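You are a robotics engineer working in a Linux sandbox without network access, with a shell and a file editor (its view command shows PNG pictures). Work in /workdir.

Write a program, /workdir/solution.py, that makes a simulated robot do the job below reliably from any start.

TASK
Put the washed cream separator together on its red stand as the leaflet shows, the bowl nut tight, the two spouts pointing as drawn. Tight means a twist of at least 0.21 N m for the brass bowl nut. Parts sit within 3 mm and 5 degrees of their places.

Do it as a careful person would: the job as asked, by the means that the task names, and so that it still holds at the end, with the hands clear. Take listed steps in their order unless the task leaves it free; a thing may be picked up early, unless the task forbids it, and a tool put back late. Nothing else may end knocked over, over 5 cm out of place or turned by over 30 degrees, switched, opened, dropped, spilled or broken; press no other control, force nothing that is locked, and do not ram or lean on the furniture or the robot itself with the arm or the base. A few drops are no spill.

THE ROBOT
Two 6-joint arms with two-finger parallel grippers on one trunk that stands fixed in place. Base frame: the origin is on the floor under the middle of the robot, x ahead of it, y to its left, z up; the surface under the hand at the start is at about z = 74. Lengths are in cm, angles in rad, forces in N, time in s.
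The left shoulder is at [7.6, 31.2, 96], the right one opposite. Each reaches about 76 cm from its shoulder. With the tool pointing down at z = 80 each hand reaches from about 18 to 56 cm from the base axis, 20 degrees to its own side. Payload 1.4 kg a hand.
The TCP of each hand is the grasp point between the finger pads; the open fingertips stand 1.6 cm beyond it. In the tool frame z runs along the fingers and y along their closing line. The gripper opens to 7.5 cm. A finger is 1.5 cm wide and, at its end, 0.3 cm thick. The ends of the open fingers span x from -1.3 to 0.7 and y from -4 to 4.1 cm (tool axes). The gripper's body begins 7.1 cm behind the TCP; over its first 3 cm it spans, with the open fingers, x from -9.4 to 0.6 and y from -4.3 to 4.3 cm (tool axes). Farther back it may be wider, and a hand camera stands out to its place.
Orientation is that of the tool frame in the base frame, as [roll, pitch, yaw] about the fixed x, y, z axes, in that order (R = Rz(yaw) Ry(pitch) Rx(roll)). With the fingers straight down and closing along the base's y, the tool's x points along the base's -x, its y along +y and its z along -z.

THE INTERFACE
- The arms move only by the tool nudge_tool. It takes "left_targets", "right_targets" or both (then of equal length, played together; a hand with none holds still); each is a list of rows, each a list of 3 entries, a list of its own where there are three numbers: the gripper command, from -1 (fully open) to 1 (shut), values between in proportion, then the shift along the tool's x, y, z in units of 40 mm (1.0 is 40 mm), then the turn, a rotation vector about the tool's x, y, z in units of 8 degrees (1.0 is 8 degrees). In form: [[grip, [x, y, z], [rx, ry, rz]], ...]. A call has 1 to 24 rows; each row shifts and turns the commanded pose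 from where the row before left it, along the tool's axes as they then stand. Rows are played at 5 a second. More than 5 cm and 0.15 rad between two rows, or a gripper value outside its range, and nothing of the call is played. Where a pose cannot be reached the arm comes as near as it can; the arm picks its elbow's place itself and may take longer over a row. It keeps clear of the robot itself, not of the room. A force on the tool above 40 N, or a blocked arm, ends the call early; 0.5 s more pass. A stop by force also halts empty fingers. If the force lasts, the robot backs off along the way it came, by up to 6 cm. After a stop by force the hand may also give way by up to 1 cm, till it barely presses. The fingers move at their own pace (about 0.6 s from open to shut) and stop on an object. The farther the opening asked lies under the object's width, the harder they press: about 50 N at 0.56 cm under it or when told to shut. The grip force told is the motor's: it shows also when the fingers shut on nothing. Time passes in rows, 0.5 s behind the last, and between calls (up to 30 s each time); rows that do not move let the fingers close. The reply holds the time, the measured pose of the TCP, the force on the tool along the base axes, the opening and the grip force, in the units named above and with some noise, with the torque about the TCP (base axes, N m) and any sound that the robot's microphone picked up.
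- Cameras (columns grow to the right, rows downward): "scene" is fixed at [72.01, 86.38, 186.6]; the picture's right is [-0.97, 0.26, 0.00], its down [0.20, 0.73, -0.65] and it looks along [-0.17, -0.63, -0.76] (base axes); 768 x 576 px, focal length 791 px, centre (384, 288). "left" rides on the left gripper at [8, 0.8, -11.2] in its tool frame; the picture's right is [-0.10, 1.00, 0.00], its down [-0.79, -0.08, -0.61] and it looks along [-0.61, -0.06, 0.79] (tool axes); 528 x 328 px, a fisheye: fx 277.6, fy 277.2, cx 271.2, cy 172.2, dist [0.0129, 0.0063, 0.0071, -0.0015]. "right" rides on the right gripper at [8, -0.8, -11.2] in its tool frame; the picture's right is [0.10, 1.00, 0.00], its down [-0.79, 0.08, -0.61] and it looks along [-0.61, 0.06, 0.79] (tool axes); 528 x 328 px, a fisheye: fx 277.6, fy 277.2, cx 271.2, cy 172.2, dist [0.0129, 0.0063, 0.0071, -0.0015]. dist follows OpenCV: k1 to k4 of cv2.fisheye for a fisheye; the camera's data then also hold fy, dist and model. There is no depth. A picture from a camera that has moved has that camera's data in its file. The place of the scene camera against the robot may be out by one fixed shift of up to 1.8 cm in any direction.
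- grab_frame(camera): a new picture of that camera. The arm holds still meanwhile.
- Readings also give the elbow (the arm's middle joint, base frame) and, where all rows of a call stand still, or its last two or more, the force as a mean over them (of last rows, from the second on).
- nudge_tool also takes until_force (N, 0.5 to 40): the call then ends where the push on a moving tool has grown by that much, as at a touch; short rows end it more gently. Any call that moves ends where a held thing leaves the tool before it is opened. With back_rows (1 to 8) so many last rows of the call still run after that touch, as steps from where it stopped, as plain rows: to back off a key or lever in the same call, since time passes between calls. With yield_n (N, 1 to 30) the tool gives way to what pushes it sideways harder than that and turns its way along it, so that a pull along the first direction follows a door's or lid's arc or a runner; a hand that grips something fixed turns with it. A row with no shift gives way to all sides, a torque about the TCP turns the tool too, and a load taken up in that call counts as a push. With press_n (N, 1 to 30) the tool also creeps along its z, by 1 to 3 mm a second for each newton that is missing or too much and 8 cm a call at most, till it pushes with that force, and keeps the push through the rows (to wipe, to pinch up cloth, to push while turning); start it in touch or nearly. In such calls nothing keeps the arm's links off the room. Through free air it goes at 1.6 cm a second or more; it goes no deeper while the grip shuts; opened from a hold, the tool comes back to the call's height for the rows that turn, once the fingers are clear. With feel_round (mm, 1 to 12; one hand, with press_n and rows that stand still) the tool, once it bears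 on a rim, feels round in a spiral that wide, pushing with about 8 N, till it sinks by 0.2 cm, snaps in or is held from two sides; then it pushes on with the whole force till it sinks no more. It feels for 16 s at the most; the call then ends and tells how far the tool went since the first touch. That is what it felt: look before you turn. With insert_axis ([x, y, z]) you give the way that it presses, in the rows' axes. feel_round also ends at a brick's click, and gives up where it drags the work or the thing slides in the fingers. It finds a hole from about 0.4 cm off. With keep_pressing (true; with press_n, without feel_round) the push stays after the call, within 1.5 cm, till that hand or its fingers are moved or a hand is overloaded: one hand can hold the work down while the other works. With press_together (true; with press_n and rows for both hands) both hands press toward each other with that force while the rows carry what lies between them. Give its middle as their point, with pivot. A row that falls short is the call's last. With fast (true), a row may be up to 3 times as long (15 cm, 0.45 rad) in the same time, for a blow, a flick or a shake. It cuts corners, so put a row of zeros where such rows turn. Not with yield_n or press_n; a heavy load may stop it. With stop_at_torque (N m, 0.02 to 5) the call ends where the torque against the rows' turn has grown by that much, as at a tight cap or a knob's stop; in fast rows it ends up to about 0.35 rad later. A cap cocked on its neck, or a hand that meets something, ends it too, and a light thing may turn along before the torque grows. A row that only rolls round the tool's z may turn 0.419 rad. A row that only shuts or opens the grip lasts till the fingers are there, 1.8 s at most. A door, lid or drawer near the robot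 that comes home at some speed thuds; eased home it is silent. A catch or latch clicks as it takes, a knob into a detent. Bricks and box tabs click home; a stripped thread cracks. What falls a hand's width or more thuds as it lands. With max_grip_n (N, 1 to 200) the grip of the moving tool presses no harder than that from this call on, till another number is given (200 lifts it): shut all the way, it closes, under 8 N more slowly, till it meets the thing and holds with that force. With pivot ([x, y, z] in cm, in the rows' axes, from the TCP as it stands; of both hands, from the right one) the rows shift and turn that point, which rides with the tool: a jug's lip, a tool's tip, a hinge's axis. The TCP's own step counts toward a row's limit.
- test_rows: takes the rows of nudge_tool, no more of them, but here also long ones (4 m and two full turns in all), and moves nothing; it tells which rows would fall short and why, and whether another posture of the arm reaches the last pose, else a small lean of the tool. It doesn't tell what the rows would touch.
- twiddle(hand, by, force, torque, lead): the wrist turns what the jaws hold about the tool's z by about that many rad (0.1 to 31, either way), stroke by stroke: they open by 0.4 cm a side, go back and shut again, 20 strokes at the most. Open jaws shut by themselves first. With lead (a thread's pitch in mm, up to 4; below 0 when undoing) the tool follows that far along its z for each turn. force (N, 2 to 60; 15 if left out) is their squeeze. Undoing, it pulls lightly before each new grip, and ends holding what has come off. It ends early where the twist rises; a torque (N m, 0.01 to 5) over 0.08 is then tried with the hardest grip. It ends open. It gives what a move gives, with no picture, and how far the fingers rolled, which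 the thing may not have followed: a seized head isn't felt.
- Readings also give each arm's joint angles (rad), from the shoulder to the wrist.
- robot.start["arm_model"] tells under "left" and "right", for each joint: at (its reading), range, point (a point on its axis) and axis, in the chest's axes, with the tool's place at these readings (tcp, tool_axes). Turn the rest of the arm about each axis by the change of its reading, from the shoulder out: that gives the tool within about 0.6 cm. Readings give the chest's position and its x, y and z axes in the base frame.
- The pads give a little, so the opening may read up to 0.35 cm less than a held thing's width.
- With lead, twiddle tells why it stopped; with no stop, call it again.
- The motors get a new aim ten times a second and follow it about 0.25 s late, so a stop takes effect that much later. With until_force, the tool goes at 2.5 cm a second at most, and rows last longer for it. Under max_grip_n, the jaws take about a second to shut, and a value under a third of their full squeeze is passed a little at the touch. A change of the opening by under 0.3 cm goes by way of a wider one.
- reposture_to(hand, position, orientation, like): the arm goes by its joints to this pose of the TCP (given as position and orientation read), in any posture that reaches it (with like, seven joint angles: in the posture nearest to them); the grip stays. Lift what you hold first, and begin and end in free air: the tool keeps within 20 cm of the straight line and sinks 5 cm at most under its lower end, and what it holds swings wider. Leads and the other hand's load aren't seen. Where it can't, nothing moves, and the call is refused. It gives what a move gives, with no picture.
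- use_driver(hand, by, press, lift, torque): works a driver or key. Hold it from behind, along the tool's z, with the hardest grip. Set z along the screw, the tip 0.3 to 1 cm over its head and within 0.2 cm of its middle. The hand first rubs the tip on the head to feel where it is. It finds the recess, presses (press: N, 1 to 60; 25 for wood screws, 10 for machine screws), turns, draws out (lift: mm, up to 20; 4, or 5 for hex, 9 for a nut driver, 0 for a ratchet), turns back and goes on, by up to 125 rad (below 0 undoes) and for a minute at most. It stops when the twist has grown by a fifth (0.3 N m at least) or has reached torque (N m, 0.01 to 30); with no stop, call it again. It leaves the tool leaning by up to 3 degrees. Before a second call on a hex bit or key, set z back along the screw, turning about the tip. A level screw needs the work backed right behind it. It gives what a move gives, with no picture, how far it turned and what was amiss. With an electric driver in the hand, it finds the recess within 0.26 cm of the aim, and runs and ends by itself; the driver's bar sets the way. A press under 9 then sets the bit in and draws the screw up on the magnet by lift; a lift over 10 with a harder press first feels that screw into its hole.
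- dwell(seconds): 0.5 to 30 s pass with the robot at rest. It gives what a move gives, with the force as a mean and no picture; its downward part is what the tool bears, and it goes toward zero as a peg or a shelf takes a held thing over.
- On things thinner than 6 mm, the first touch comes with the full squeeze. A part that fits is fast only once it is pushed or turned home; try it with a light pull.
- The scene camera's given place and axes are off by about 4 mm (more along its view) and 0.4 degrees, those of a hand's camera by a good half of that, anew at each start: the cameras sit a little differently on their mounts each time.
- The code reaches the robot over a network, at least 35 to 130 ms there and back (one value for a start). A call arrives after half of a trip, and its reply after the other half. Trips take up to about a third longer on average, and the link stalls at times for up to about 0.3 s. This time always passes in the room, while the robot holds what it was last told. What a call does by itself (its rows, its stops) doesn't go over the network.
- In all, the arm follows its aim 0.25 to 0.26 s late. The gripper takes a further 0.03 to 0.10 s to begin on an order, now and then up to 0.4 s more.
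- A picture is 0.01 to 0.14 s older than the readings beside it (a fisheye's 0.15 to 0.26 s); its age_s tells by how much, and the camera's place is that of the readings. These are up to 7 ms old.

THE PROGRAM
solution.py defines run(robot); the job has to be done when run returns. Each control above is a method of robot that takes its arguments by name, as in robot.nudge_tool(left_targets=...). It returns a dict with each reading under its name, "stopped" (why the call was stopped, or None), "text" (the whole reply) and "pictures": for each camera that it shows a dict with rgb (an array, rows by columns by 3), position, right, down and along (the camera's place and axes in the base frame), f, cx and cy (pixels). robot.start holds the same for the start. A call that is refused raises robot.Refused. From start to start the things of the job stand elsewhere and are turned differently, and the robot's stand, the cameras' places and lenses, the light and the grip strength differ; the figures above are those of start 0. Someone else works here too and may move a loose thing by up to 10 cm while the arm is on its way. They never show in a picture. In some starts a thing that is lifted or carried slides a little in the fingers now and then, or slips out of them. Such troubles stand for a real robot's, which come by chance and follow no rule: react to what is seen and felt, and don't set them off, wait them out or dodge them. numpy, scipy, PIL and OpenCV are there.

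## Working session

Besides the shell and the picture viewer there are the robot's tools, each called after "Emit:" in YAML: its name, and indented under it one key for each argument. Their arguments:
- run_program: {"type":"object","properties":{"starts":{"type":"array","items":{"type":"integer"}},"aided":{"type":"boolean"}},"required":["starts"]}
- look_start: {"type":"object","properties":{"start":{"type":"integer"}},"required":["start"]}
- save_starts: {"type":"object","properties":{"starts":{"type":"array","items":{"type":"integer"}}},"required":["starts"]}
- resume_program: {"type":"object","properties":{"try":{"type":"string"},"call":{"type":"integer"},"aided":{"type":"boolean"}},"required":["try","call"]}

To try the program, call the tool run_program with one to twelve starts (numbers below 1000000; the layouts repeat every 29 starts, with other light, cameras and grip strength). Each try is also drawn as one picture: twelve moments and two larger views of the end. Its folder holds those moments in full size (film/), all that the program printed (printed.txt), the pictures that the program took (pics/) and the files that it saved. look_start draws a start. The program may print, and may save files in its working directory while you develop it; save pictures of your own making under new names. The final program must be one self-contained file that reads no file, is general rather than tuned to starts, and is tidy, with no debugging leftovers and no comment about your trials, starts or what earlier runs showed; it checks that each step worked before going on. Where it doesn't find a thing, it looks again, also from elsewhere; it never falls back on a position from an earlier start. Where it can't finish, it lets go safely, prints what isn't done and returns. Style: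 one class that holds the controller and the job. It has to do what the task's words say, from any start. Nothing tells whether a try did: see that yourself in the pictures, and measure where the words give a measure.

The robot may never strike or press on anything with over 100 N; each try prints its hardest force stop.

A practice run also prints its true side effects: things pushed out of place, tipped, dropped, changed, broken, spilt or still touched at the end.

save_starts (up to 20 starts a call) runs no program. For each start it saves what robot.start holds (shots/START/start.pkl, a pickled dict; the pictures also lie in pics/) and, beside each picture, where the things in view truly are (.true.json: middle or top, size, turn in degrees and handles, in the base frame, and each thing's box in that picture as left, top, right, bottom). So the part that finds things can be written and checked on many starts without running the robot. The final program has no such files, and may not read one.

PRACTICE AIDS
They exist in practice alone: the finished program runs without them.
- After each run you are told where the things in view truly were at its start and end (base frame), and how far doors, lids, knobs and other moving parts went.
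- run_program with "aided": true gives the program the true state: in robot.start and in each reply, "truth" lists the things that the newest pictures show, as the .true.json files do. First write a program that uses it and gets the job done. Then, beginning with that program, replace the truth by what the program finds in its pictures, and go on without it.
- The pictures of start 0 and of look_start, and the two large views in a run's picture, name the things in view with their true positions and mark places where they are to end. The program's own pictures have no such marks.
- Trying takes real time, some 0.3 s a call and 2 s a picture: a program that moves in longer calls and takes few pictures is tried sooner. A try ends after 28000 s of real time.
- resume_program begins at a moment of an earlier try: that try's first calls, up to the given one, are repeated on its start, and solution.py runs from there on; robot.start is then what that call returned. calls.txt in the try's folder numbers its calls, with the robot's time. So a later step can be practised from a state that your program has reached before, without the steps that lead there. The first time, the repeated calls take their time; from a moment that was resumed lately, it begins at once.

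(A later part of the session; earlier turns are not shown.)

```bash
cd /workdir; ls src dev; wc -l src/*.py; cat src/a_geom.py src/e_plan.py
```

```text
dev:
V1.pkl
V2.pkl
V3.pkl
V4.pkl
a1.py
a2.py
a3.py
bench.py
bundle.py
bundle2.py
cal.py
cal2.py
dv.py
e1.py
e2.py
e3.py
e4.py
ed.py
exp.py
g1.py
g2.py
g3.py
j1.py
j2.py
j3.py
j4.py
j5.py
k1.py
k2.py
k3.py
k4.py
k5.py
kin.py
lab1.py
lib.py
lint.py
mk.py
models0.py
mont.py
nut.py
ov.py
ovc.py
p0.py
p1.py
p2.py
p3.py
p4.py
prof.py
prof2.py
q.py
r1.py
r2.py
r3.py
r4.py
rg.py
s1.py
s10.py
s2.py
s3.py
s4.py
s5.py
s6.py
s7.py
s8.py
s9.py
t1.py
t2.py
t3.py
t4.py
t5.py
t6.py
t7.py
t8.py
t9.py
tm.py
tr.py
u1.pkl
u1.py
u2.pkl
u2.py
u3.py
u4.py
u5.py
u6.py
u7.py
u8.py
u9.py
vis.py
w1.py
w2.py
w3.py
w4.py
w5.py
w6.py
w7.py
w8.py
w9.py
x1.py
x2.py
xbase.py

src:
a_geom.py
b_vision.py
c_filter.py
d_find.py
e_plan.py
f_motion.py
g_job.py
   258 src/a_geom.py
   375 src/b_vision.py
   476 src/c_filter.py
   128 src/d_find.py
   233 src/e_plan.py
    99 src/f_motion.py
   381 src/g_job.py
  1950 total
"""Puts the cream separator together on its red stand.

Every part is a turned shape of known profile. Its outline is fitted to the edges in the
pictures, and one Kalman filter holds the places of the parts together with the errors of
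the arms and cameras. Lengths are in cm, angles in rad; poses are 4 x 4 matrices.
"""
from collections import Counter
from copy import copy
from functools import partial
from itertools import product
from types import SimpleNamespace as Record

import cv2
import numpy as np
from scipy.spatial import ConvexHull
from scipy.spatial.distance import cdist
from scipy.spatial.transform import Rotation

UP = np.array([0.0, 0.0, 1.0])
DEG = np.pi / 180
TABLE = 74.0
HANDS = ("left", "right")
SIDE = {"left": 1, "right": -1}
OTHER = {"left": "right", "right": "left"}
SPOT_GRID = (60, 140)
SPOTS = np.mgrid[20:80, -80:60, TABLE:TABLE + 1].reshape(3, -1).T


# ---------------------------------------------------------------- poses

def vector(*parts):
    """Puts numbers, or arrays of the first one's shape, side by side along a new last axis."""
    out = np.empty(np.shape(parts[0]) + (len(parts),))
    for k, part in enumerate(parts):
        out[..., k] = part
    return out


def dot(a, b):
    return np.einsum("...i,...i", a, b)


def cross(a, b):
    x, y, z, u, v, w = a[..., 0], a[..., 1], a[..., 2], b[..., 0], b[..., 1], b[..., 2]
    return vector(y * w - z * v, z * u - x * w, x * v - y * u)


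def norm(v):
    return np.sqrt(dot(v, v))


def unit(v):
    return v / (norm(v)[..., None] + 1e-12)


def wrap(angle):
    return (angle + np.pi) % (2 * np.pi) - np.pi


def heading(angle):
    """The level unit vector at this azimuth."""
    return vector(np.cos(angle), np.sin(angle), 0)


def azimuth(v):
    return np.arctan2(v[..., 1], v[..., 0])


def spin(turn):
    return Rotation.from_rotvec(turn).as_matrix()


def pose(place=(0, 0, 0), axes=np.eye(3)):
    place = np.asarray(place, float)
    out = np.zeros(np.broadcast(place[..., 0], axes[..., 0, 0]).shape + (4, 4))
    out[..., :3, :3], out[..., :3, 3], out[..., 3, 3] = axes, place, 1
    return out


def inverse(frame):
    return np.linalg.inv(frame)


def transform(frame, points):
    return np.atleast_2d(points) @ np.swapaxes(frame[..., :3, :3], -1, -2) + frame[..., None, :3, 3]


def stepped(frame, step):
    """The pose shifted by step[:3] and turned about its own origin by step[3:]."""
    return pose(frame[..., :3, 3] + step[..., :3], spin(step[..., 3:]) @ frame[..., :3, :3])


def step_between(start, end):
    turn = Rotation.from_matrix(end[..., :3, :3] @ np.swapaxes(start[..., :3, :3], -1, -2))
    return np.concatenate([end[..., :3, 3] - start[..., :3, 3], turn.as_rotvec()], -1)


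def raised(frame, height):
    return pose(height * UP) @ frame


def lean(frame):
    """The angle between a part's axis and the vertical."""
    return np.arccos(np.clip(frame[2, 2], -1, 1))


def level_gap(a, b):
    return norm((a - b)[..., :2])


def gap_to_spheres(points, centres, radii):
    """How far each point is from the nearest of these spheres, up to 9 cm."""
    low, high = centres.min(0) - np.max(radii), centres.max(0) + np.max(radii)
    gaps = np.full(points.shape[:-1], 9.0)
    near = norm(points - np.clip(points, low, high)) < 9
    gaps[near] = (cdist(points[near], centres) - radii).min(1, initial=9)
    return gaps


def line(start, end):
    """Closely spaced poses along the straight way between two poses."""
    return stepped(start, np.linspace(0, 1, 25)[:, None] * step_between(start, end))


def leg_length(leg):
    """The length of a way, with a turn of one radian counting as 12 cm."""
    steps = step_between(leg[:-1], leg[1:])
    return norm(steps * [1, 1, 1, 12, 12, 12]).sum()


def bearing_of(tool):
    return azimuth(tool[..., :3, 1]) - np.pi / 2


def tool_axes(bearing, tilt):
    """Fingers that close level and lean from straight down by tilt towards bearing."""
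    bearing, tilt = np.broadcast_arrays(np.asarray(bearing, float), np.asarray(tilt, float))
    along = np.sin(tilt)[..., None] * heading(bearing) - np.cos(tilt)[..., None] * UP
    across = heading(bearing + np.pi / 2)
    return vector(cross(across, along), across, along)


# ---------------------------------------------------------------- the arms

SHOULDER, UPPER_ARM, FOREARM, WRIST, HAND, TCP_OFFSET = 2.0, 26.4, 25.23, 7.38, 16.64, 4.42
JOINT_LOW = np.array([-2.55, -1.53, 0.0, -1.295, -1.53, -2.059])
JOINT_HIGH = np.array([2.55, 2.05, 2.81, 1.776, 1.53, 2.059])
JOINT_LEVERS = np.array([45, 40, 30, 22, 18, 10])
# How the joints go together to draw the hand in, and the bend that keeps the elbow from snapping through.
BEND, LEAST_BEND = np.array([0, -0.5, 1, -0.5, 0, 0]), 0.28


def arm_base(hand):
    return np.array([6.0, 30.0 * SIDE[hand], 96.0])


def joints_for(hand, tool):
    """Swing, shoulder, elbow, wrist pitch, wrist yaw and roll for a pose, and the spare reach."""
    x, z = tool[..., :3, 0], tool[..., :3, 2]
    knuckle = tool[..., :3, 3] - TCP_OFFSET * x - HAND * z - arm_base(hand)
    swing = azimuth(knuckle)
    out, across = heading(swing), heading(swing + np.pi / 2)
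    pitch = wrap(np.arctan2(dot(z, out), z[..., 2]) - 2) + 2
    reach = np.hypot(knuckle[..., 0], knuckle[..., 1]) - SHOULDER - WRIST * np.sin(pitch)
    rise = knuckle[..., 2] - WRIST * np.cos(pitch)
    span = np.hypot(reach, rise)
    elbow = np.arccos(np.clip((span ** 2 - UPPER_ARM ** 2 - FOREARM ** 2) / (2 * UPPER_ARM * FOREARM), -1, 1))
    shoulder = np.arctan2(reach, rise) - np.arctan2(FOREARM * np.sin(elbow), UPPER_ARM + FOREARM * np.cos(elbow))
    unrolled = np.cos(pitch)[..., None] * out - np.sin(pitch)[..., None] * UP
    roll = np.arctan2(dot(x, cross(z, unrolled)), dot(x, unrolled))
    yaw = np.arcsin(np.clip(dot(z, across), -1, 1))
    return vector(swing, shoulder, elbow, pitch - shoulder - elbow, yaw, roll), UPPER_ARM + FOREARM - span


def arm_chain(hand, joints):
    """The tool's pose, and the places of shoulder, elbow, wrist and knuckle."""
    out, across = heading(joints[..., 0]), heading(joints[..., 0] + np.pi / 2)
    places, slope = [arm_base(hand) + SHOULDER * out], 0
    for k, length in enumerate((UPPER_ARM, FOREARM, WRIST)):
        slope = slope + joints[..., k + 1, None]
        link = np.sin(slope) * out + np.cos(slope) * UP
        places.append(places[-1] + length * link)
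    yaw, roll = joints[..., 4:5], joints[..., 5:6]
    z = np.cos(yaw) * link + np.sin(yaw) * across
    unrolled = cross(across, link)
    x = np.cos(roll) * unrolled + np.sin(roll) * cross(z, unrolled)
    return pose(places[-1] + HAND * z + TCP_OFFSET * x, vector(x, cross(z, x), z)), places


def joint_errors(hand, joints, errors):
    """How far the joints stand from their readings.

    errors holds six fixed offsets, six rates of sag under the arm's weight, and a shift of the
    tool. The joints' share of that shift grows as the elbow straightens.
    """
    tool, (shoulder, elbow, wrist, knuckle) = arm_chain(hand, joints)
    masses = [(1.2, (shoulder + elbow) / 2), (0.9, (elbow + wrist) / 2), (0.4, knuckle),
              (0.7, knuckle + 7 * tool[..., :3, 2])]
    across = heading(joints[..., 0] + np.pi / 2)
    axes = [across, across, across, cross(across, unit(knuckle - wrist))]
    loads = np.zeros(joints.shape)
    for k, (hinge, axis) in enumerate(zip((shoulder, elbow, wrist, knuckle), axes)):
        lever = sum(mass * (centre - hinge) for mass, centre in masses[k:])
        loads[..., k + 1] = dot(cross(lever, -0.0981 * UP), axis)
    share = wrap(joints_for(hand, pose(1e-3 * errors[..., 12:15]) @ tool)[0] - joints) / 1e-3
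    share -= share[..., 2:3] / (1 + (joints[..., 2:3] / 0.09) ** 2) * BEND
    return errors[..., :6] + errors[..., 6:12] * loads + share


# The finger's cross-sections as (z, x of its back, thickness), and the hand behind it as spheres.
FINGER_SECTIONS = ((1.45, -.5, .3), (.7, -1.2, .4), (-.2, -2, .55), (-1.2, -3, .8), (-2.3, -4, 1.1),
                   (-3.3, -5.1, 1.5), (-4.4, -6.7, 2), (-6, -9.6, 2.7))
PALM_SPHERES = ([(x, y, -7.5, 1.6) for x in (-8, -5.6, -3.2, -.8) for y in (-3, 0, 3)]
                + [(-4.4, 0, z, 3.2) for z in (-10.5, -13.5, -16.6)] + [(-8, 0, -9.6, 1.9)]
                + [(x, 0, -11.6, 1.1) for x in (0, 2, 4, 6)])
PLATFORM = np.array([(-8, -43.5, 60), (17.8, 43.5, 87.5)])


def arm_spheres(hand, tool, opening):
    """Centres and radii of spheres that fill fingers, hand, camera, wrist and arm, and which are fingers."""
    fingers = [(x, side * (opening + thick) / 2, z, thick / 2) for z, back, thick in FINGER_SECTIONS for side in (-1, 1)
               for x in np.linspace(0.55 - thick / 2, back + thick / 2, round((0.55 - back) / max(thick, 0.8)) + 1)]
    spheres = np.array(fingers + PALM_SPHERES + [(8, 0.8 * SIDE[hand], -11.6, 1.7)])
    joints = joints_for(hand, tool)[0]
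    shoulder, elbow, wrist, knuckle = arm_chain(hand, joints)[1]
    motor = knuckle - 6.3 * cross(heading(joints[..., 0] + np.pi / 2), unit(knuckle - wrist))
    links = ([motor] + [wrist + share * (elbow - wrist) for share in np.linspace(0, 1, 6)]
             + [elbow + share * (shoulder - elbow) for share in np.linspace(0.2, 0.8, 4)])
    centres = np.concatenate([transform(tool, spheres[:, :3]), np.stack(links, -2)], -2)
    radii = np.r_[spheres[:, 3], [4.5] * len(links)]
    return centres, radii, np.arange(len(radii)) < len(fingers)


def sweep(hand, start, end):
    """Closely spaced poses along the way between two poses that follows the arm's swing."""
    base, ends = arm_base(hand), np.array([start, end])
    swings = azimuth(ends[:, :3, 3] - base)
    bearings = swings + wrap(bearing_of(ends) - swings)
    shares = np.linspace(0, 1, 25)
    places = transform(pose(axes=spin(-swings[:, None] * UP)), (ends[:, :3, 3] - base)[:, None])[:, 0]
    path = line(*pose(places, spin(-bearings[:, None] * UP) @ ends[:, :3, :3]))
    swung, turned = (spin(np.interp(shares, (0, 1), angles)[:, None] * UP) for angles in (swings, bearings))
    return pose(base + (swung @ path[:, :3, 3:])[..., 0], turned @ path[:, :3, :3])


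def closeness(gap, least, ample):
    """0 for an ample gap, 1 for the least one that will do, and more below that."""
    return np.maximum((ample - gap) / (ample - least), 0)


def crowding(centres, radii, other_arm):
    """How close each set of spheres comes to the other arm."""
    places, sizes, _ = other_arm
    return closeness(gap_to_spheres(centres, places, sizes) - radii, 0.5, 4).max(-1, initial=0)


def penalty(risk):
    return risk ** 2 + 20 * np.maximum(risk - 1, 0)

    # ------------------------------------------------------------ planning

    def gaps(self, points, but=None, table=True):
        """How far points are from the things, their rests and the table."""
        x, y, z = points.reshape(-1, 3).T.copy()
        gaps = z - (TABLE if table else 0)
        standing = [thing for thing in self.standing() if thing is not but]
        for shape, place in [(thing.shape, self.place(thing)) for thing in standing] + self.all_rests():
            near = np.flatnonzero((np.abs(y - place[1]) < shape.radius + 7) & (z < place[2] + shape.height + 7))
            radii = np.hypot(x[near] - place[0], y[near] - place[1])
            gaps[near] = np.minimum(gaps[near], gap_to(shape, radii, z[near] - place[2]))
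        gaps = gaps.reshape(points.shape[:-1])
        for thing in standing:
            if thing.kind in PIPES:
                axis, radius = PIPES[thing.kind]
                gaps = np.minimum(gaps, gap_to_spheres(points, transform(self.thing_pose(thing), axis), radius))
        return gaps

    def risk(self, hand, tools, opening, carrying=False, alone=False):
        """How close each pose comes to the arm's limits or to an obstacle: 0 is well clear, 1 just passable."""
        joints, spare = self.joints(hand, tools, rounds=4)
        margin = np.minimum(joints - JOINT_LOW, JOINT_HIGH - joints).min(-1)
        risk = np.max([closeness(margin, 0.05, 0.3), closeness(joints[..., 2], LEAST_BEND + 0.1, 0.8),
                       closeness(spare, 0.8, 3)], 0)
        reachable = risk < 2
        tools, arm, other = tools[reachable], self.arms[hand], OTHER[hand]
        centres, radii, is_finger = arm_spheres(hand, tools, opening)
        least, ample = np.where(is_finger, 0.03, 0.5), np.where(is_finger, 0.4, 2.0)
        if carrying is not False:
            least, ample = least + 0.4, ample + 2.5
        if carrying:
            load = transform(tools @ self.hold(hand), outer_points(arm.held.kind))
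            centres = np.concatenate([centres, load], -2)
            radii, least, ample = (np.pad(v, (0, load.shape[-2]), constant_values=fill)
                                   for v, fill in ((radii, 0.2), (least, 0.4), (ample, 3)))
        outside = norm(np.maximum(np.maximum(PLATFORM[0] - centres, centres - PLATFORM[1]), 0))
        own_root = level_gap(transform(tools, np.array([8, 0, -11.6]))[..., 0, :], arm_base(hand))
        terms = [closeness(self.gaps(centres) - radii, least, ample).max(-1, initial=0),
                 closeness(outside - radii, 0, 2).max(-1, initial=0), closeness(own_root, 9, 13), risk[reachable]]
        if not alone:
            terms.append(crowding(centres, radii, arm_spheres(other, self.tool(other), self.width(other))))
        risk[reachable] = np.max(terms, 0)
        return risk

    def target(self, step, spot=None):
        """Where a step's part is to go: onto its carrier, or for the time being onto a spot of the table."""
        stand = self.named("stand")[0]
        target = Record(**vars(step), step=step, spot=spot, carrier=(self.named(step.onto) or [stand])[0],
                        yaw=None if step.turn is None else stand.yaw + step.turn)
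        if spot is not None:
            target.seat, target.drop = spot[2] - TABLE, max(0.1, step.drop)
            target.gates = (max(RESTS[step.kind].height if step.kind in RESTS else 0, target.seat + 1),)
            target.carrier, target.yaw, target.snug = None, None, False
        target.heights = TABLE + np.array([target.seat + target.drop, target.gates[0] + 2])
        return target

    def centre(self, target):
        """The middle of a target. Stacked parts have play, which is used to keep them over the stand."""
        if target.carrier and target.kind in STACKED_PARTS:
            return (self.place(target.carrier) + self.place(self.named("stand")[0])) / 2
        return self.place(target.carrier) if target.carrier else target.spot

    def station_cost(self, hand, centre, heights, turns, grips, opening):
        """What it costs to have a part at these heights over centre, for each of its turns and each grip."""
        places = np.array([(*centre[:2], height) for height in heights])
        tools = pose(places[:, None, None], spin(turns[:, None] * UP)[:, None]) @ grips
        risk = self.risk(hand, tools, opening, alone=True).max(0)
        askew = wrap(bearing_of(tools[0]) - azimuth(centre - arm_base(hand)))
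        return penalty(risk) + 0.08 * askew ** 2

    def plan(self, thing, target):
        """The best hand and grip with which to take a thing to a target, and which way the hand then points."""
        place, best = self.place(thing), Record(cost=np.inf)
        turn = 0.0 if target.yaw is None else target.yaw - thing.yaw
        left_to_turn = np.abs(wrap(BEARINGS - BEARINGS[:, None]))[..., None] * (target.yaw is not None)
        for short in (0.0, 1.0, 2.0, 3.0):
            for hand, way in product(HANDS, GRIPS[thing.kind]):
                if short > way.wall / 2.5 + 0.1 or level_gap(place, arm_base(hand)) > 82:
                    continue
                grips = grip_poses(way)
                rise = max(lift_for(thing), thing.shape.height - way.floor + 1)
                taking = self.station_cost(hand, place, place[2] + np.array([0, rise]), BEARINGS,
                                           grip_poses(way, short), way.opening)
                putting = self.station_cost(hand, self.centre(target), target.heights, BEARINGS + turn, grips,
                                            way.opening)
                for failure in self.failures:
                    if (failure.thing.kind, failure.hand) == (thing.kind, hand):
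                        taking += 0.4 * (np.abs(wrap(BEARINGS - failure.bearing)) < 15 * DEG)[:, None]
                tilts = np.resize(TILTS, len(grips))
                costs = (taking[:, None] + putting + 0.4 * (tilts - 30 * DEG) ** 2 + 1.5 * (tilts > way.steepest)
                         + 0.5 * short + way.dislike + 0.5 * (left_to_turn > 0.01) + 0.6 * left_to_turn)
                bearing, _, index = np.unravel_index(costs.argmin(), costs.shape)
                if costs.min() < best.cost:
                    best = Record(cost=costs.min(), hand=hand, thing=thing, way=way, bearing=BEARINGS[bearing],
                                  approach=grip_poses(way, short)[index], grip=grips[index])
            if best.cost < 2:
                break
        return best

    def free_spots(self, thing):
        """Spots of bare table with room for this thing and the fingers, the handiest first."""
        self.note_bare_table(self.look("scene"))
        bare = np.pad(self.bare_table.reshape(SPOT_GRID).astype(np.uint8), 1)
        room = cv2.distanceTransform(bare, cv2.DIST_L2, 0)[1:-1, 1:-1].ravel() - thing.shape.radius
        span = np.hypot(*outer_points(thing.kind)[:, :2].T).max()
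        clearance = np.min([self.gaps(SPOTS + height * UP, thing, table=False) for height in (1, 4)], 0) - span
        reach = np.array([np.abs(level_gap(SPOTS, arm_base(hand)) - 42) for hand in HANDS])
        costs = reach.min(0) + 0.2 * reach.max(0) - 2 * np.minimum(clearance, 6)
        spots = []
        for index in np.argsort(costs):
            if room[index] > 1 and clearance[index] > 1.5 and all(level_gap(SPOTS[index], s) > 8 for s in spots):
                spots.append(SPOTS[index])
        return spots[:10]

    def plan_relay(self, thing, step, later, spots):
        """The best of these spots to take a thing to first; later is the scene when its turn comes."""
        best = Record(cost=np.inf)
        for spot in spots:
            twin, target = later.imagined(), self.target(step, spot)
            twin.assume(twin.same(thing), target)
            onward = twin.plan(twin.same(thing), twin.target(step)).cost
            if onward < AWKWARD:
                plan = self.plan(thing, target)
                if plan.cost + onward < best.cost:
                    best = Record(cost=plan.cost + onward, plan=plan, target=target)
        return best

    def best_yaw(self, hand, target):
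        """The yaw at which the part, as it lies in the fingers, is best put down, and what that costs."""
        arm = self.arms[hand]
        offsets = np.arange(-180, 180, 5) * DEG
        costs = self.station_cost(hand, self.centre(target), target.heights, offsets + (target.yaw or 0),
                                  inverse(self.hold(hand))[None], arm.way.opening)[:, 0]
        wishes = (target.yaw is not None) * (0.8 * (np.abs(offsets) > 0.01) + 0.6 * np.abs(offsets))
        best = np.argmin(costs + wishes)
        return offsets[best] + (target.yaw or 0), costs[best]

    def plan_turning(self, base, nut):
        """The best way for one hand to steady the bowl by its flange while the other turns the nut in strokes."""
        best, way, turns = Record(cost=np.inf), GRIPS["nut"][0], spin(BEARINGS[:, None] * UP)[:, None]
        grips = grip_poses(way)[::2]
        for short, hand in product((0.0, 0.7, 1.4, 2.1), HANDS):
            if best.cost < 3 + short and hand == HANDS[0]:
                break
            holds = pose(self.place(base), turns) @ grip_poses(FLANGE_GRIP, short)[-2:]
            holding = self.risk(OTHER[hand], np.array([holds, holds @ pose(-5 * UP)]), 7.5, alone=True).max(0)
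            tools = pose(np.r_[self.place(base)[:2], TABLE + NUT_HOME], turns) @ grips
            turning = self.risk(hand, np.array([tools, raised(tools, 3)]), way.opening, alone=True).max(0)
            centres, radii, _ = arm_spheres(hand, tools[turning < 1.2], way.opening)
            for hold, risk in zip(holds[holding < 1.5], holding[holding < 1.5]):
                if penalty(risk) + 1.5 * short > best.cost:
                    continue
                risks = turning.copy()
                near = crowding(centres, radii, arm_spheres(OTHER[hand], hold, 7.5))
                risks[turning < 1.2] = np.maximum(turning[turning < 1.2], near)
                for steps in range(2, 13):
                    worst = np.max([np.roll(risks, k, 0) for k in range(steps + 1)], 0)
                    costs = penalty(risk) + 1.5 * short + 2 * penalty(worst) + 12 / steps
                    start, index = np.unravel_index(costs.argmin(), costs.shape)
                    if costs.min() < best.cost:
                        best = Record(cost=costs.min(), hand=hand, hold=pose(-self.place(base)) @ hold,
                                      grip=grips[index], start=BEARINGS[start], stroke=BEARINGS[steps])
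        return best

    def route(self, hand, start, goal):
        """The legs of the safest short way between two poses, and its highest risk."""
        base, top = arm_base(hand), max(start[2, 3], goal[2, 3])

        def drawn_in(end, height, back):
            out = (end[:3, 3] - base) * [1, 1, 0]
            back = np.clip(norm(out) - 30, 0, back)
            return pose((height - end[2, 3]) * UP - back * unit(out)) @ end

        def leg(first, last, swung=False):
            key = first.round(4).tobytes(), last.round(4).tobytes(), swung
            if key not in known:
                poses = sweep(hand, first, last) if swung else line(first, last)
                known[key] = Record(poses=poses, length=leg_length(poses), risks=None)
            return known[key]

        known, routes = {}, []
        for rise, back, manner in product((0, 3, 6, 10, 15), (0, 5, 12, 25, 99), ("slant", "upright", "low")):
            first, last = (drawn_in(end, rise + (min(top, max(end[2, 3], 98)) if manner == "low" else top), back)
                           for end in (start, goal))
            over_start, over_goal = (drawn_in(end, top + rise if manner == "upright" else end[2, 3], 0)
                                     for end in (start, goal))
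            middle = leg(first, last, back == 99)
            legs = [leg(start, over_start), leg(over_start, first), middle, leg(last, over_goal), leg(over_goal, goal)]
            routes.append([part for part in legs if part.length > 0.01] or [middle])
        best = Record(cost=np.inf)
        for legs in sorted(routes, key=lambda legs: sum(part.length for part in legs)):
            cost = 0.05 * sum(part.length for part in legs)
            for part in sorted(legs, key=lambda part: (part.risks is None, part.length)):
                if part.risks is None and cost < best.cost:
                    part.risks = self.risk_under_way(hand, part.poses[::int(np.clip(36 / (part.length + 0.1), 1, 4))])
                cost += np.inf if part.risks is None else part.length * penalty(part.risks).mean()
            if cost < best.cost:
                best = Record(cost=cost, legs=[part.poses for part in legs],
                              risk=max(part.risks.max() for part in legs))
        ends = self.risk_under_way(hand, np.array([start, goal])).max()
        if best.risk > max(0.7, min(ends, 1) + 0.02):
            best = self.ease(hand, np.concatenate(best.legs))
        best.clear = best.risk < max(1.1, ends + 0.15)
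        return best

    def risk_under_way(self, hand, tools):
        return self.risk(hand, tools, self.width(hand), carrying=self.arms[hand].held and True)

    def ease(self, hand, poses):
        """Bends a way here and there, in the arm's joints, where that makes it safer."""
        def rate(joints):
            risks = self.risk_under_way(hand, arm_chain(hand, joints)[0])
            lengths = norm(np.diff(joints, axis=-2) * JOINT_LEVERS)
            return lengths * (0.05 + penalty(np.maximum(risks[..., 1:], risks[..., :-1]))), risks

        joints, dice, best = joints_for(hand, poses)[0], np.random.default_rng(len(poses)), Record(cost=np.inf)
        for count in range(60):
            marks = np.r_[0, np.cumsum(norm(np.diff(joints, axis=0) * JOINT_LEVERS))]
            even = np.linspace(0, marks[-1], int(marks[-1] / 2) + 5)
            joints = vector(*(np.interp(even, marks, angles) for angles in joints.T))
            costs, risks = rate(joints)
            if costs.sum() < best.cost:
                best = Record(cost=costs.sum(), legs=[arm_chain(hand, joints)[0]], risk=risks.max())
            if best.risk < max(0.6 + 0.01 * count, risks[0] + 0.01, risks[-1] + 0.01):
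                break
            middle = dice.choice(len(costs), p=costs / costs.sum())
            piece = joints[max(middle - dice.integers(3, 25), 0):middle + dice.integers(4, 25)]
            bump = np.sin(np.linspace(0, np.pi, len(piece)))[:, None]
            bends = bump * dice.normal(size=(6, 1, 6)) * dice.uniform(0.02, 0.25) * len(piece) / JOINT_LEVERS
            trials = np.array([piece, np.linspace(piece[0], piece[-1], len(piece)), *(piece + bends), *(piece - bends)])
            piece[:] = trials[rate(trials)[0].sum(1).argmin()]
        return best
```

```bash
cd /workdir; cat src/f_motion.py src/g_job.py
```

```text
    # ------------------------------------------------------------ moving

    def play(self, hand, rows, **guards):
        """Plays rows; True if all of them ran."""
        arm = self.arms[hand]
        for first in range(0, len(rows), 24):
            try:
                self.readings = self.robot.nudge_tool(**{hand + "_targets": rows[first:first + 24]}, **guards)
            except self.robot.Refused as refusal:
                raise Unfinished(f"a move was refused ({refusal})") from refusal
            short = any(words in self.readings["text"] for words in ("out of reach", "would meet"))
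            if self.readings["stopped"] or short:
                arm.aim, arm.lead = self.reading(hand), np.zeros(6)
                if arm.held and "left the tool" in self.readings["text"]:
                    arm.emptied = True
                    raise Mishap(f"the {arm.held.kind} has slipped out of the fingers")
                return False
        return True

    def move(self, hand, *legs, pace=3.0, rest=1, lead="none", **guards):
        """Takes the tool along these legs at pace cm a row; a single pose is reached in a straight line.

        The soft arm trails its command. lead says how far the command is to stay ahead of it:
        "none", "same" as in the last move, or "now" for as far as it is at present.
        """
        arm = self.arms[hand]
        start, rows = self.tool(hand, arm.aim), []
        if lead != "same":
            arm.lead = step_between(self.tool(hand), start) * (lead == "now")
        for leg in legs:
            path = line(start, stepped(leg, arm.lead)) if leg.ndim == 2 else stepped(leg, arm.lead)
            steps = step_between(path[:-1], path[1:])
            offsets = joints_for(hand, path)[0] - self.joints(hand, path)[0]
            # The arm's error follows a change of posture slowly, so such a change gets more rows.
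            effort = np.max([np.abs(np.diff(offsets, axis=0)).max(1) / 0.016,
                             norm(steps[:, :3]) / pace,
                             norm(steps[:, 3:]) / 0.12 + 1e-4], 0)
            effort = np.r_[0, np.cumsum(effort)]
            marks = np.interp(np.linspace(0, effort[-1], int(effort[-1] + 2))[1:], effort, np.arange(len(path)))
            index = np.minimum(marks.astype(int), len(steps) - 1)
            poses = stepped(path[index], (marks - index)[:, None] * steps[index])
            for aim in arm_chain(hand, self.joints(hand, poses)[0])[0]:
                row = step_between(np.eye(4), inverse(arm.aim) @ aim)
                parts = int(max(norm(row[:3]) / 4.8, norm(row[3:]) / 0.145)) + 1
                for aim in stepped(arm.aim, np.linspace(0, 1, parts + 1)[1:, None] * step_between(arm.aim, aim)):
                    row = step_between(np.eye(4), inverse(arm.aim) @ aim)
                    rows.append([arm.grip, (row[:3] / 4).tolist(), (row[3:] / (8 * DEG)).tolist()])
                    arm.aim = aim
            start = path[-1]
        return self.play(hand, rows + [[arm.grip, [0, 0, 0], [0, 0, 0]]] * rest, **guards)

    def miss(self, hand, goal):
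        return step_between(self.tool(hand), goal)

    def settle(self, hand, goal, tolerance=0.07, rounds=4):
        """Corrects the tool's pose until it is this close to the goal, unless that makes it worse."""
        before = np.inf
        for _ in range(rounds):
            miss = norm(self.miss(hand, goal) * [1, 1, 0.5, 4, 4, 2])
            if miss < tolerance or miss > 1.5 * before + 0.3:
                return
            self.move(hand, goal, pace=0.5, lead="now")
            before = miss

    def push(self, hand, shift, **guards):
        """Shifts the command by a little, wherever the tool is."""
        arm = self.arms[hand]
        row = [arm.grip, (shift @ arm.aim[:3, :3] / 12).tolist(), [0, 0, 0]]
        arm.aim = pose(shift) @ arm.aim
        self.play(hand, [row] * 3, **guards)

    def travel(self, hand, goal, rest=2):
        """Takes the tool round all known obstacles to the goal."""
        for _ in range(3):
            if self.move(hand, *self.route(hand, self.tool(hand, self.arms[hand].aim), goal).legs, rest=rest):
                return
            if self.readings["stopped"]:
                break
        raise Mishap(f"the {hand} arm stopped on its way")

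    def open_to(self, hand, width):
        self.arms[hand].grip = float(np.clip(1 - width / 3.75, -1, 1))
        self.play(hand, [[self.arms[hand].grip, [0, 0, 0], [0, 0, 0]]])

    def shut(self, hand, force):
        self.arms[hand].grip = 1.0
        self.play(hand, [[1.0, [0, 0, 0], [0, 0, 0]]] * 2, max_grip_n=force)

    def around(self, hand, swing, reach, height, tilt):
        """A tool pose in the arm's own plane; swing counts outward from straight ahead."""
        place = arm_base(hand) * [1, 1, 0] + reach * heading(swing * SIDE[hand]) + height * UP
        return pose(place, tool_axes(swing * SIDE[hand], tilt))

    def park(self, hand):
        goal = self.around(hand, 65 * DEG, 26, 100, 8 * DEG)
        if norm(self.miss(hand, goal)[:3]) > 4:
            self.arms[hand].grip = -1.0
            self.travel(hand, goal)

    # ------------------------------------------------------------ picking up

    def pick(self, plan):
        """Takes a part as planned and lifts it clear."""
        hand, thing, way, arm = plan.hand, plan.thing, plan.way, self.arms[plan.hand]
        clear, yaw = thing.shape.height - way.floor, thing.yaw

        def grasp(height=0.0):
            return pose(self.place(thing) + height * UP, spin(plan.bearing * UP)) @ plan.approach

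        self.park(OTHER[hand])
        arm.grip = 1 - way.opening / 3.75
        for _ in range(3):
            self.travel(hand, grasp(clear + 2), rest=3)
            view = self.look(hand)
            if not (seen(view, thing) or thing.fitted):
                self.find_again(view, thing)
                raise Mishap(f"the {thing.kind} is not where it was")
            if abs(wrap(thing.yaw - yaw)) > 8 * DEG:
                raise Mishap(f"the {thing.kind} points another way than it seemed")
            if norm(self.miss(hand, grasp(clear + 2))[:3]) < 1.2:
                break
        self.move(hand, grasp(clear + 0.4), pace=0.8, lead="now")
        self.settle(hand, grasp(clear + 0.4), tolerance=0.15)
        arrived = self.move(hand, grasp(), pace=0.6, lead="now", until_force=16)
        if arrived:
            self.settle(hand, grasp(), tolerance=0.12, rounds=2)
            self.shut(hand, way.force)
        if not arrived or not -0.45 < self.width(hand) - way.width < 0.28:
            self.open_to(hand, way.opening)
            self.move(hand, grasp(clear + 2), pace=1)
            self.doubt(thing, 0.6, 0.1)
            raise Mishap(f"the fingers missed the {thing.kind}")
        lift = lift_for(thing)
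        if not thing.fitted:
            thing.home = self.place(thing).copy()
        self.take_up(hand, thing, way, inverse(plan.grip) @ pose(axes=spin((thing.yaw - plan.bearing) * UP)))
        self.move(hand, raised(self.tool(hand), lift), pace=0.8, rest=3, lead="now")
        self.check_hold(hand)
        if not way.wall and self.thing_pose(thing)[2, 3] < (self.tool(hand) @ arm.grasp)[2, 3] - 1:
            raise Mishap(f"the {thing.kind} has slid down in the fingers")

    def take_up(self, hand, thing, way, grasp):
        """Notes that the hand now holds this thing, about like this."""
        arm = self.arms[hand]
        arm.held, arm.way, arm.grasp, arm.emptied = thing, way, grasp, False
        self.fade(hand, SLIDE, 0, SLIDE_SPREAD)
        self.assume(thing, None)
        thing.yaw_doubt += 8 * DEG

    def holds(self, hand):
        """Measures how the part lies in the fingers, large ones also from afar; False if it is gone."""
        arm = self.arms[hand]
        if arm.emptied or self.width(hand) < arm.way.width - 1:
            return False
        sightings = [seen(self.look(hand), arm.held)]
        if arm.held.kind in LARGE_PARTS or not sightings[0]:
            sightings.append(seen(self.look("scene"), arm.held))
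        arm.hold_seen = any(sightings)
        return arm.hold_seen or not arm.way.wall

    def check_hold(self, hand):
        if not self.holds(hand):
            raise Mishap(f"the {self.arms[hand].held.kind} has slipped out of the fingers")

    # ------------------------------------------------------------ putting down

    def lower(self, hand, target, aside):
        """Lowers the held part onto its target, passing each narrow place with care; True if it got there."""
        arm = self.arms[hand]
        yaw, floor = self.best_yaw(hand, target)[0], target.seat + target.drop

        def goal(height, offset=np.zeros(3)):
            place = np.r_[self.centre(target)[:2] + aside, TABLE + height] + offset
            return pose(place, spin(yaw * UP)) @ inverse(self.hold(hand))

        for _ in range(3):
            self.travel(hand, goal(target.gates[0] + 2), rest=3)
            self.check_hold(hand)
            if norm(self.miss(hand, goal(target.gates[0] + 2)) * [1, 1, 0.7, 6, 6, 6]) < 1.3:
                break
        if target.carrier and not arm.hold_seen:
            raise Mishap(f"it cannot be seen how the {target.kind} lies in the fingers")
        for gate in target.gates:
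            self.move(hand, goal(gate + 0.5), pace=0.5, rest=3, lead="now", until_force=18)
            if gate == target.gates[0] or target.kind in LARGE_PARTS:
                self.check_hold(hand)
            self.settle(hand, goal(gate + 0.35))
        for width in (0.28, 0.45):
            free = (self.move(hand, goal(floor + 0.3), pace=0.4, rest=2, lead="now", until_force=18)
                    and self.miss(hand, goal(floor + 0.3))[2] > -0.3)
            self.move(hand, goal(floor - 0.1), pace=0.3, rest=3, lead="now" if free else "same", until_force=18)
            if target.snug or self.miss(hand, goal(floor))[2] < -0.25:
                turns = np.linspace(0, 6 * np.pi, 37)
                spiral = width * np.sin(turns / 6)[:, None] * heading(turns)
                self.move(hand, goal(floor - 0.1, spiral), pace=0.12, rest=3, lead="same", until_force=18)
            felt = self.thing_pose(arm.held)[2, 3]
            for thing in self.things:
                self.doubt(thing, 0.08 * bool(thing.fitted and thing.kind in STACKED_PARTS))
            self.check_hold(hand)
            frame = self.thing_pose(arm.held)
            height = max(frame[2, 3], felt - 0.15) - TABLE
            if height < floor + 0.3 and lean(frame) < (1.8 if target.snug and width < 0.4 else 8) * DEG:
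                self.settle(hand, goal(floor), tolerance=0.1, rounds=3 * (target.kind in LARGE_PARTS))
                return True
            if height > target.gates[-1] - 0.1:
                break
            self.move(hand, goal(height), pace=0.3)
        return False

    def let_go(self, hand, target):
        """Opens the fingers, and takes the part to stand at its target."""
        arm = self.arms[hand]
        thing = arm.held
        thing.yaw, thing.yaw_doubt = azimuth(self.thing_pose(thing)[:3, 0]), thing.yaw_doubt + 2 * DEG
        self.open_to(hand, arm.way.opening)
        arm.held = None
        self.assume(thing, target)

    def misfit(self, thing, hand):
        """How far from its seat a fitted part is seen, with 1 as the most that will do; None if it is not seen."""
        step, stand = thing.fitted, self.named("stand")[0]
        self.set_place(thing, self.place(thing), (0.15, 0.15, 0.3), stand)
        thing.wobble = 4 * DEG
        views = [self.look(hand, [thing])]
        if thing.kind in LARGE_PARTS or not seen(views[0], thing):
            views.append(self.look("scene", [thing]))
        views = [view for view in views if seen(view, thing)]
        thing.wobble = 0.0
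        if not views:
            return None
        leaning = min(lean(view.fits[thing.slot.start].pose) for view in views)
        for view in views:
            self.examine(view, [thing] if leaning < 3 * DEG and thing.kind in STACKED_PARTS else [])
        aside = level_gap(self.place(thing), self.centre(self.target(step)))
        misfit = max(leaning / step.sway, (self.place(thing)[2] - self.place(stand)[2] - step.seat) / 0.3,
                     aside / (0.22 if thing.kind in STACKED_PARTS else 0.45))
        return misfit / (2.5 if thing.kind in INNER_PARTS else 1)  # their outlines run into each other

    def inspect(self, thing, hand):
        """Notes whether a fitted part sits right; one without play is then known to be just there."""
        misfit = self.misfit(thing, hand)
        if misfit is not None:
            seated = bool(misfit < 1 + 0.2 * thing.tries)
        else:
            seated = True if thing.guided and thing.kind in INNER_PARTS else None
        if seated and thing.kind not in STACKED_PARTS:
            self.assume(thing, self.target(thing.fitted))
        thing.seated = seated

    def lies_about(self, thing, place):
        """Searches the table round a place for a part that is not seen; True if it is found there."""
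        self.forget(thing)
        self.look_near(np.r_[place[:2], TABLE])
        return not self.missing(thing.kind)

    def confirm(self, thing):
        """Whether a fitted part sits right. One not yet seen is looked at from afar, and searched for if it is gone."""
        for standoff in (12, 20):
            if thing.seated is None:
                self.inspect(thing, self.approach(self.place(thing) + thing.shape.height / 2 * UP, standoff))
        if thing.seated is None:
            if self.lies_about(thing, self.place(thing)) or not thing.guided:
                raise Mishap(f"the {thing.kind} is not seen in its seat")
            self.things.append(thing)
            thing.seated = True
        return thing.seated

    def put(self, hand, target):
        """Brings the held part to its target and lets go; where it is caught, it tries a little to each side."""
        thing = self.arms[hand].held
        for aside in ((0, 0), (0, 0), (0.15, 0), (-0.15, 0), (0, 0.15), (0, -0.15)):
            if self.lower(hand, target, aside):
                self.let_go(hand, target)
                if thing.fitted:
                    thing.guided = True
                    self.inspect(thing, hand)
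                    thing.tries += 1
                return self.withdraw(hand, thing, target)
            rise = TABLE + target.gates[0] + 2 - self.thing_pose(thing)[2, 3]
            self.move(hand, raised(self.tool(hand), rise), pace=0.8)
        raise Mishap(f"the {thing.kind} does not go in")

    def withdraw(self, hand, thing, target):
        """Raises the open hand clear of the part that it has put down."""
        top = TABLE + max(target.gates[0], target.seat + thing.shape.height)
        tips = transform(self.tool(hand), FINGERTIP)[0, 2]
        self.move(hand, raised(self.tool(hand), top + 1.5 - tips), pace=1, rest=3, lead="now")

    def set_down(self, hand, step):
        """Puts the held part out of the hand: back on its rest, or on a free spot of the table."""
        thing = self.arms[hand].held
        spots = [] if thing.kind in RESTS else self.free_spots(thing)
        targets = [self.target(step, spot) for spot in spots or [thing.home]]
        self.put(hand, min(targets, key=lambda target: self.best_yaw(hand, target)[1]))

    def recover(self, step):
        """Frees the hands after a mishap, and looks for a part that has been lost."""
        for hand in HANDS:
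            thing = self.arms[hand].held
            if thing and self.holds(hand):
                self.set_down(hand, step)
            elif thing:
                last, target = self.thing_pose(thing)[:3, 3], self.target(step)
                self.let_go(hand, target)
                self.move(hand, raised(self.tool(hand), 3), pace=1)
                if not self.lies_about(thing, last) and level_gap(last, self.centre(target)) < 3:
                    self.things.append(thing)  # it may have fallen into its seat

    # ------------------------------------------------------------ the bowl nut

    def steady_bowl(self, hand, base, hold):
        """Grips the bowl by the flange of its base, so that it cannot spin on the stand."""
        def grasp(back=0.0):
            return pose(self.place(base)) @ hold @ pose(-back * UP)

        self.arms[hand].grip = -1.0
        self.travel(hand, grasp(6), rest=3)
        self.look(hand)
        self.move(hand, grasp(3.5), pace=0.8, rest=3, lead="now")
        self.look(hand)
        self.settle(hand, grasp(3.5), tolerance=0.1)
        if self.move(hand, grasp(), pace=0.6, lead="now", until_force=18):
            self.settle(hand, grasp(), tolerance=0.15, rounds=1)
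        self.shut(hand, FLANGE_GRIP.force)
        if abs(self.width(hand) - FLANGE_GRIP.width) > 0.6:
            raise Mishap("the fingers missed the bowl's flange")
        self.push(hand, -0.5 * UP, until_force=15)

    def nut_rise(self, base, nut):
        """How far the nut still is above the hood."""
        return self.place(nut)[2] - self.place(base)[2] + base.fitted.seat - NUT_HOME

    def screw(self, plan, base, nut):
        """Turns the nut stroke by stroke until it is down and has taken the twist twice running.

        The bowl can rock on the stand, so the strokes keep to the axis that was seen before the first.
        """
        hand, way, stops, higher = plan.hand, GRIPS["nut"][0], 0, 0.0

        def on_nut(shares, height=0.0):
            turns = plan.start - np.asarray(shares, float)[..., None] * plan.stroke
            return pose(self.place(nut) + (height + higher) * UP, spin(turns * UP)) @ plan.grip

        self.arms[hand].grip = 1 - way.opening / 3.75
        self.travel(hand, on_nut(0, 3), rest=3)
        self.look(hand)
        self.move(hand, on_nut(0), pace=0.6, rest=3, lead="now", until_force=18)
        self.look(hand)
        for _ in range(int(11 * 2 * np.pi / plan.stroke)):
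            self.settle(hand, on_nut(0), tolerance=0.2, rounds=1)
            self.shut(hand, NUT_GRIP)
            if not -0.4 < self.width(hand) - way.width < 0.7 or higher > 0.5:
                raise Mishap("the fingers missed the nut")
            if self.width(hand) > way.width + 0.2:  # they are on the hood's neck
                self.open_to(hand, way.opening)
                higher += 0.15
                continue
            self.move(hand, on_nut(np.linspace(0, 1, 13), -0.2), rest=2, lead="now", stop_at_torque=NUT_TWIST)
            twisted = "torque" in (self.readings["stopped"] or "")
            done = wrap(plan.start - bearing_of(self.tool(hand))) / plan.stroke
            self.open_to(hand, way.opening)
            self.state[nut.slot] -= min(NUT_PITCH * done * plan.stroke / (2 * np.pi), self.nut_rise(base, nut)) * UP
            self.move(hand, on_nut(np.linspace(done, 0, 13)), rest=3)
            stops = stops + 1 if twisted else 0
            if stops >= (2 if self.nut_rise(base, nut) < 0.5 else 4):
                return
        raise Mishap("the nut does not come tight")

    def release_bowl(self, turner, steadier):
        self.open_to(turner, 6)
        self.move(turner, raised(self.tool(turner), 3), pace=1)
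        self.park(turner)
        self.push(steadier, 0.5 * UP)
        self.open_to(steadier, 7.5)
        self.move(steadier, self.tool(steadier) @ pose(-6 * UP), pace=0.8, rest=3, lead="now")

    def tighten(self):
        """Screws the nut down with one hand while the other steadies the bowl."""
        base, nut = self.named("base")[0], self.named("nut")[0]
        for _ in range(3):
            plan = self.plan_turning(base, nut)
            turner, steadier = plan.hand, OTHER[plan.hand]
            try:
                self.park(turner)
                self.steady_bowl(steadier, base, plan.hold)
                self.screw(plan, base, nut)
                tight = True
            except Mishap as mishap:
                print(f"Trying again: {mishap}.")
                tight = False
            self.release_bowl(turner, steadier)
            self.set_place(nut, np.r_[self.place(base)[:2], self.place(nut)[2]], (0.1, 0.1, 0.25), base)
            self.look(steadier)
            if tight and self.nut_rise(base, nut) < 0.35:
                return
        raise Unfinished("the bowl nut could not be tightened")

    # ------------------------------------------------------------ the job

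    def carry(self, plan, target):
        if plan.cost > IMPOSSIBLE:
            raise Mishap(f"no hand can reach the {target.kind}")
        try:
            self.pick(plan)
        except Mishap:
            self.failures.append(plan)
            raise
        self.put(plan.hand, target)

    def fetch_early(self):
        """Moves the parts to a better place that the growing separator would bar the way to."""
        later = self.imagined()
        for step in LEAFLET:
            for thing in later.waiting(step.kind)[:1]:
                cost = later.plan(thing, later.target(step)).cost
                spots = self.free_spots(self.same(thing)) if cost > AWKWARD else []
                relay = self.plan_relay(self.same(thing), step, later, spots)
                if relay.cost < cost - 1:
                    try:
                        self.carry(relay.plan, relay.target)
                    except Mishap as mishap:
                        print(f"Left for later: {mishap}.")
                        self.recover(step)
                later.assume(thing, later.target(step))

    def pointing_error(self, thing):
        """How far a fitted part's pipe is from the way that the leaflet shows."""
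        if thing.fitted.turn is None:
            return 0.0
        stand = self.named("stand")[0]
        for marked in (stand, thing):
            for lookout in range(3):
                if marked.yaw_doubt > DEG:
                    self.look(self.approach(self.place(marked) + 4 * UP, 10 + 5 * lookout))
        if max(stand.yaw_doubt, thing.yaw_doubt) > 20 * DEG:
            raise Unfinished(f"it cannot be seen which way the {thing.kind} has to point")
        return abs(wrap(thing.yaw - stand.yaw - thing.fitted.turn))

    def fit(self, step):
        """Carries out one step of the leaflet, and again as long as the result is not right."""
        for tries in range(9):
            try:
                self.recover(step)
                placed = [thing for thing in self.things if thing.fitted == step]
                if placed and self.confirm(placed[0]) and self.pointing_error(placed[0]) < (1.8 + 0.3 * tries) * DEG:
                    return
                thing, target = (placed or self.loose(step.kind))[0], self.target(step)
                plan = self.plan(thing, target)
                spots = self.free_spots(thing) if plan.cost > AWKWARD and not placed else []
                relay = self.plan_relay(thing, step, self, spots)
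                if relay.cost < plan.cost - 1:
                    plan, target = relay.plan, relay.target
                self.carry(plan, target)
            except Mishap as mishap:
                print(f"Trying again: {mishap}.")
        raise Unfinished(f"the {step.kind} could not be fitted")

    def stand_down(self, step):
        """Puts down what is still held and takes both hands clear."""
        for action in (partial(self.recover, step), *(partial(self.park, hand) for hand in HANDS)):
            try:
                action()
            except (Mishap, Unfinished) as trouble:
                print(f"While clearing away: {trouble}.")

    def run(self):
        steps = list(LEAFLET)
        try:
            self.survey()
            self.fetch_early()
            while steps:
                self.fit(steps[0])
                if steps[0].kind == "nut":
                    self.tighten()
                steps.pop(0)
            print("The cream separator is put together.")
        except (Mishap, Unfinished) as trouble:
            print(f"Stopped: {trouble}. Not done: {', '.join(step.kind for step in steps)}.")
        self.stand_down((steps or LEAFLET)[0])
```

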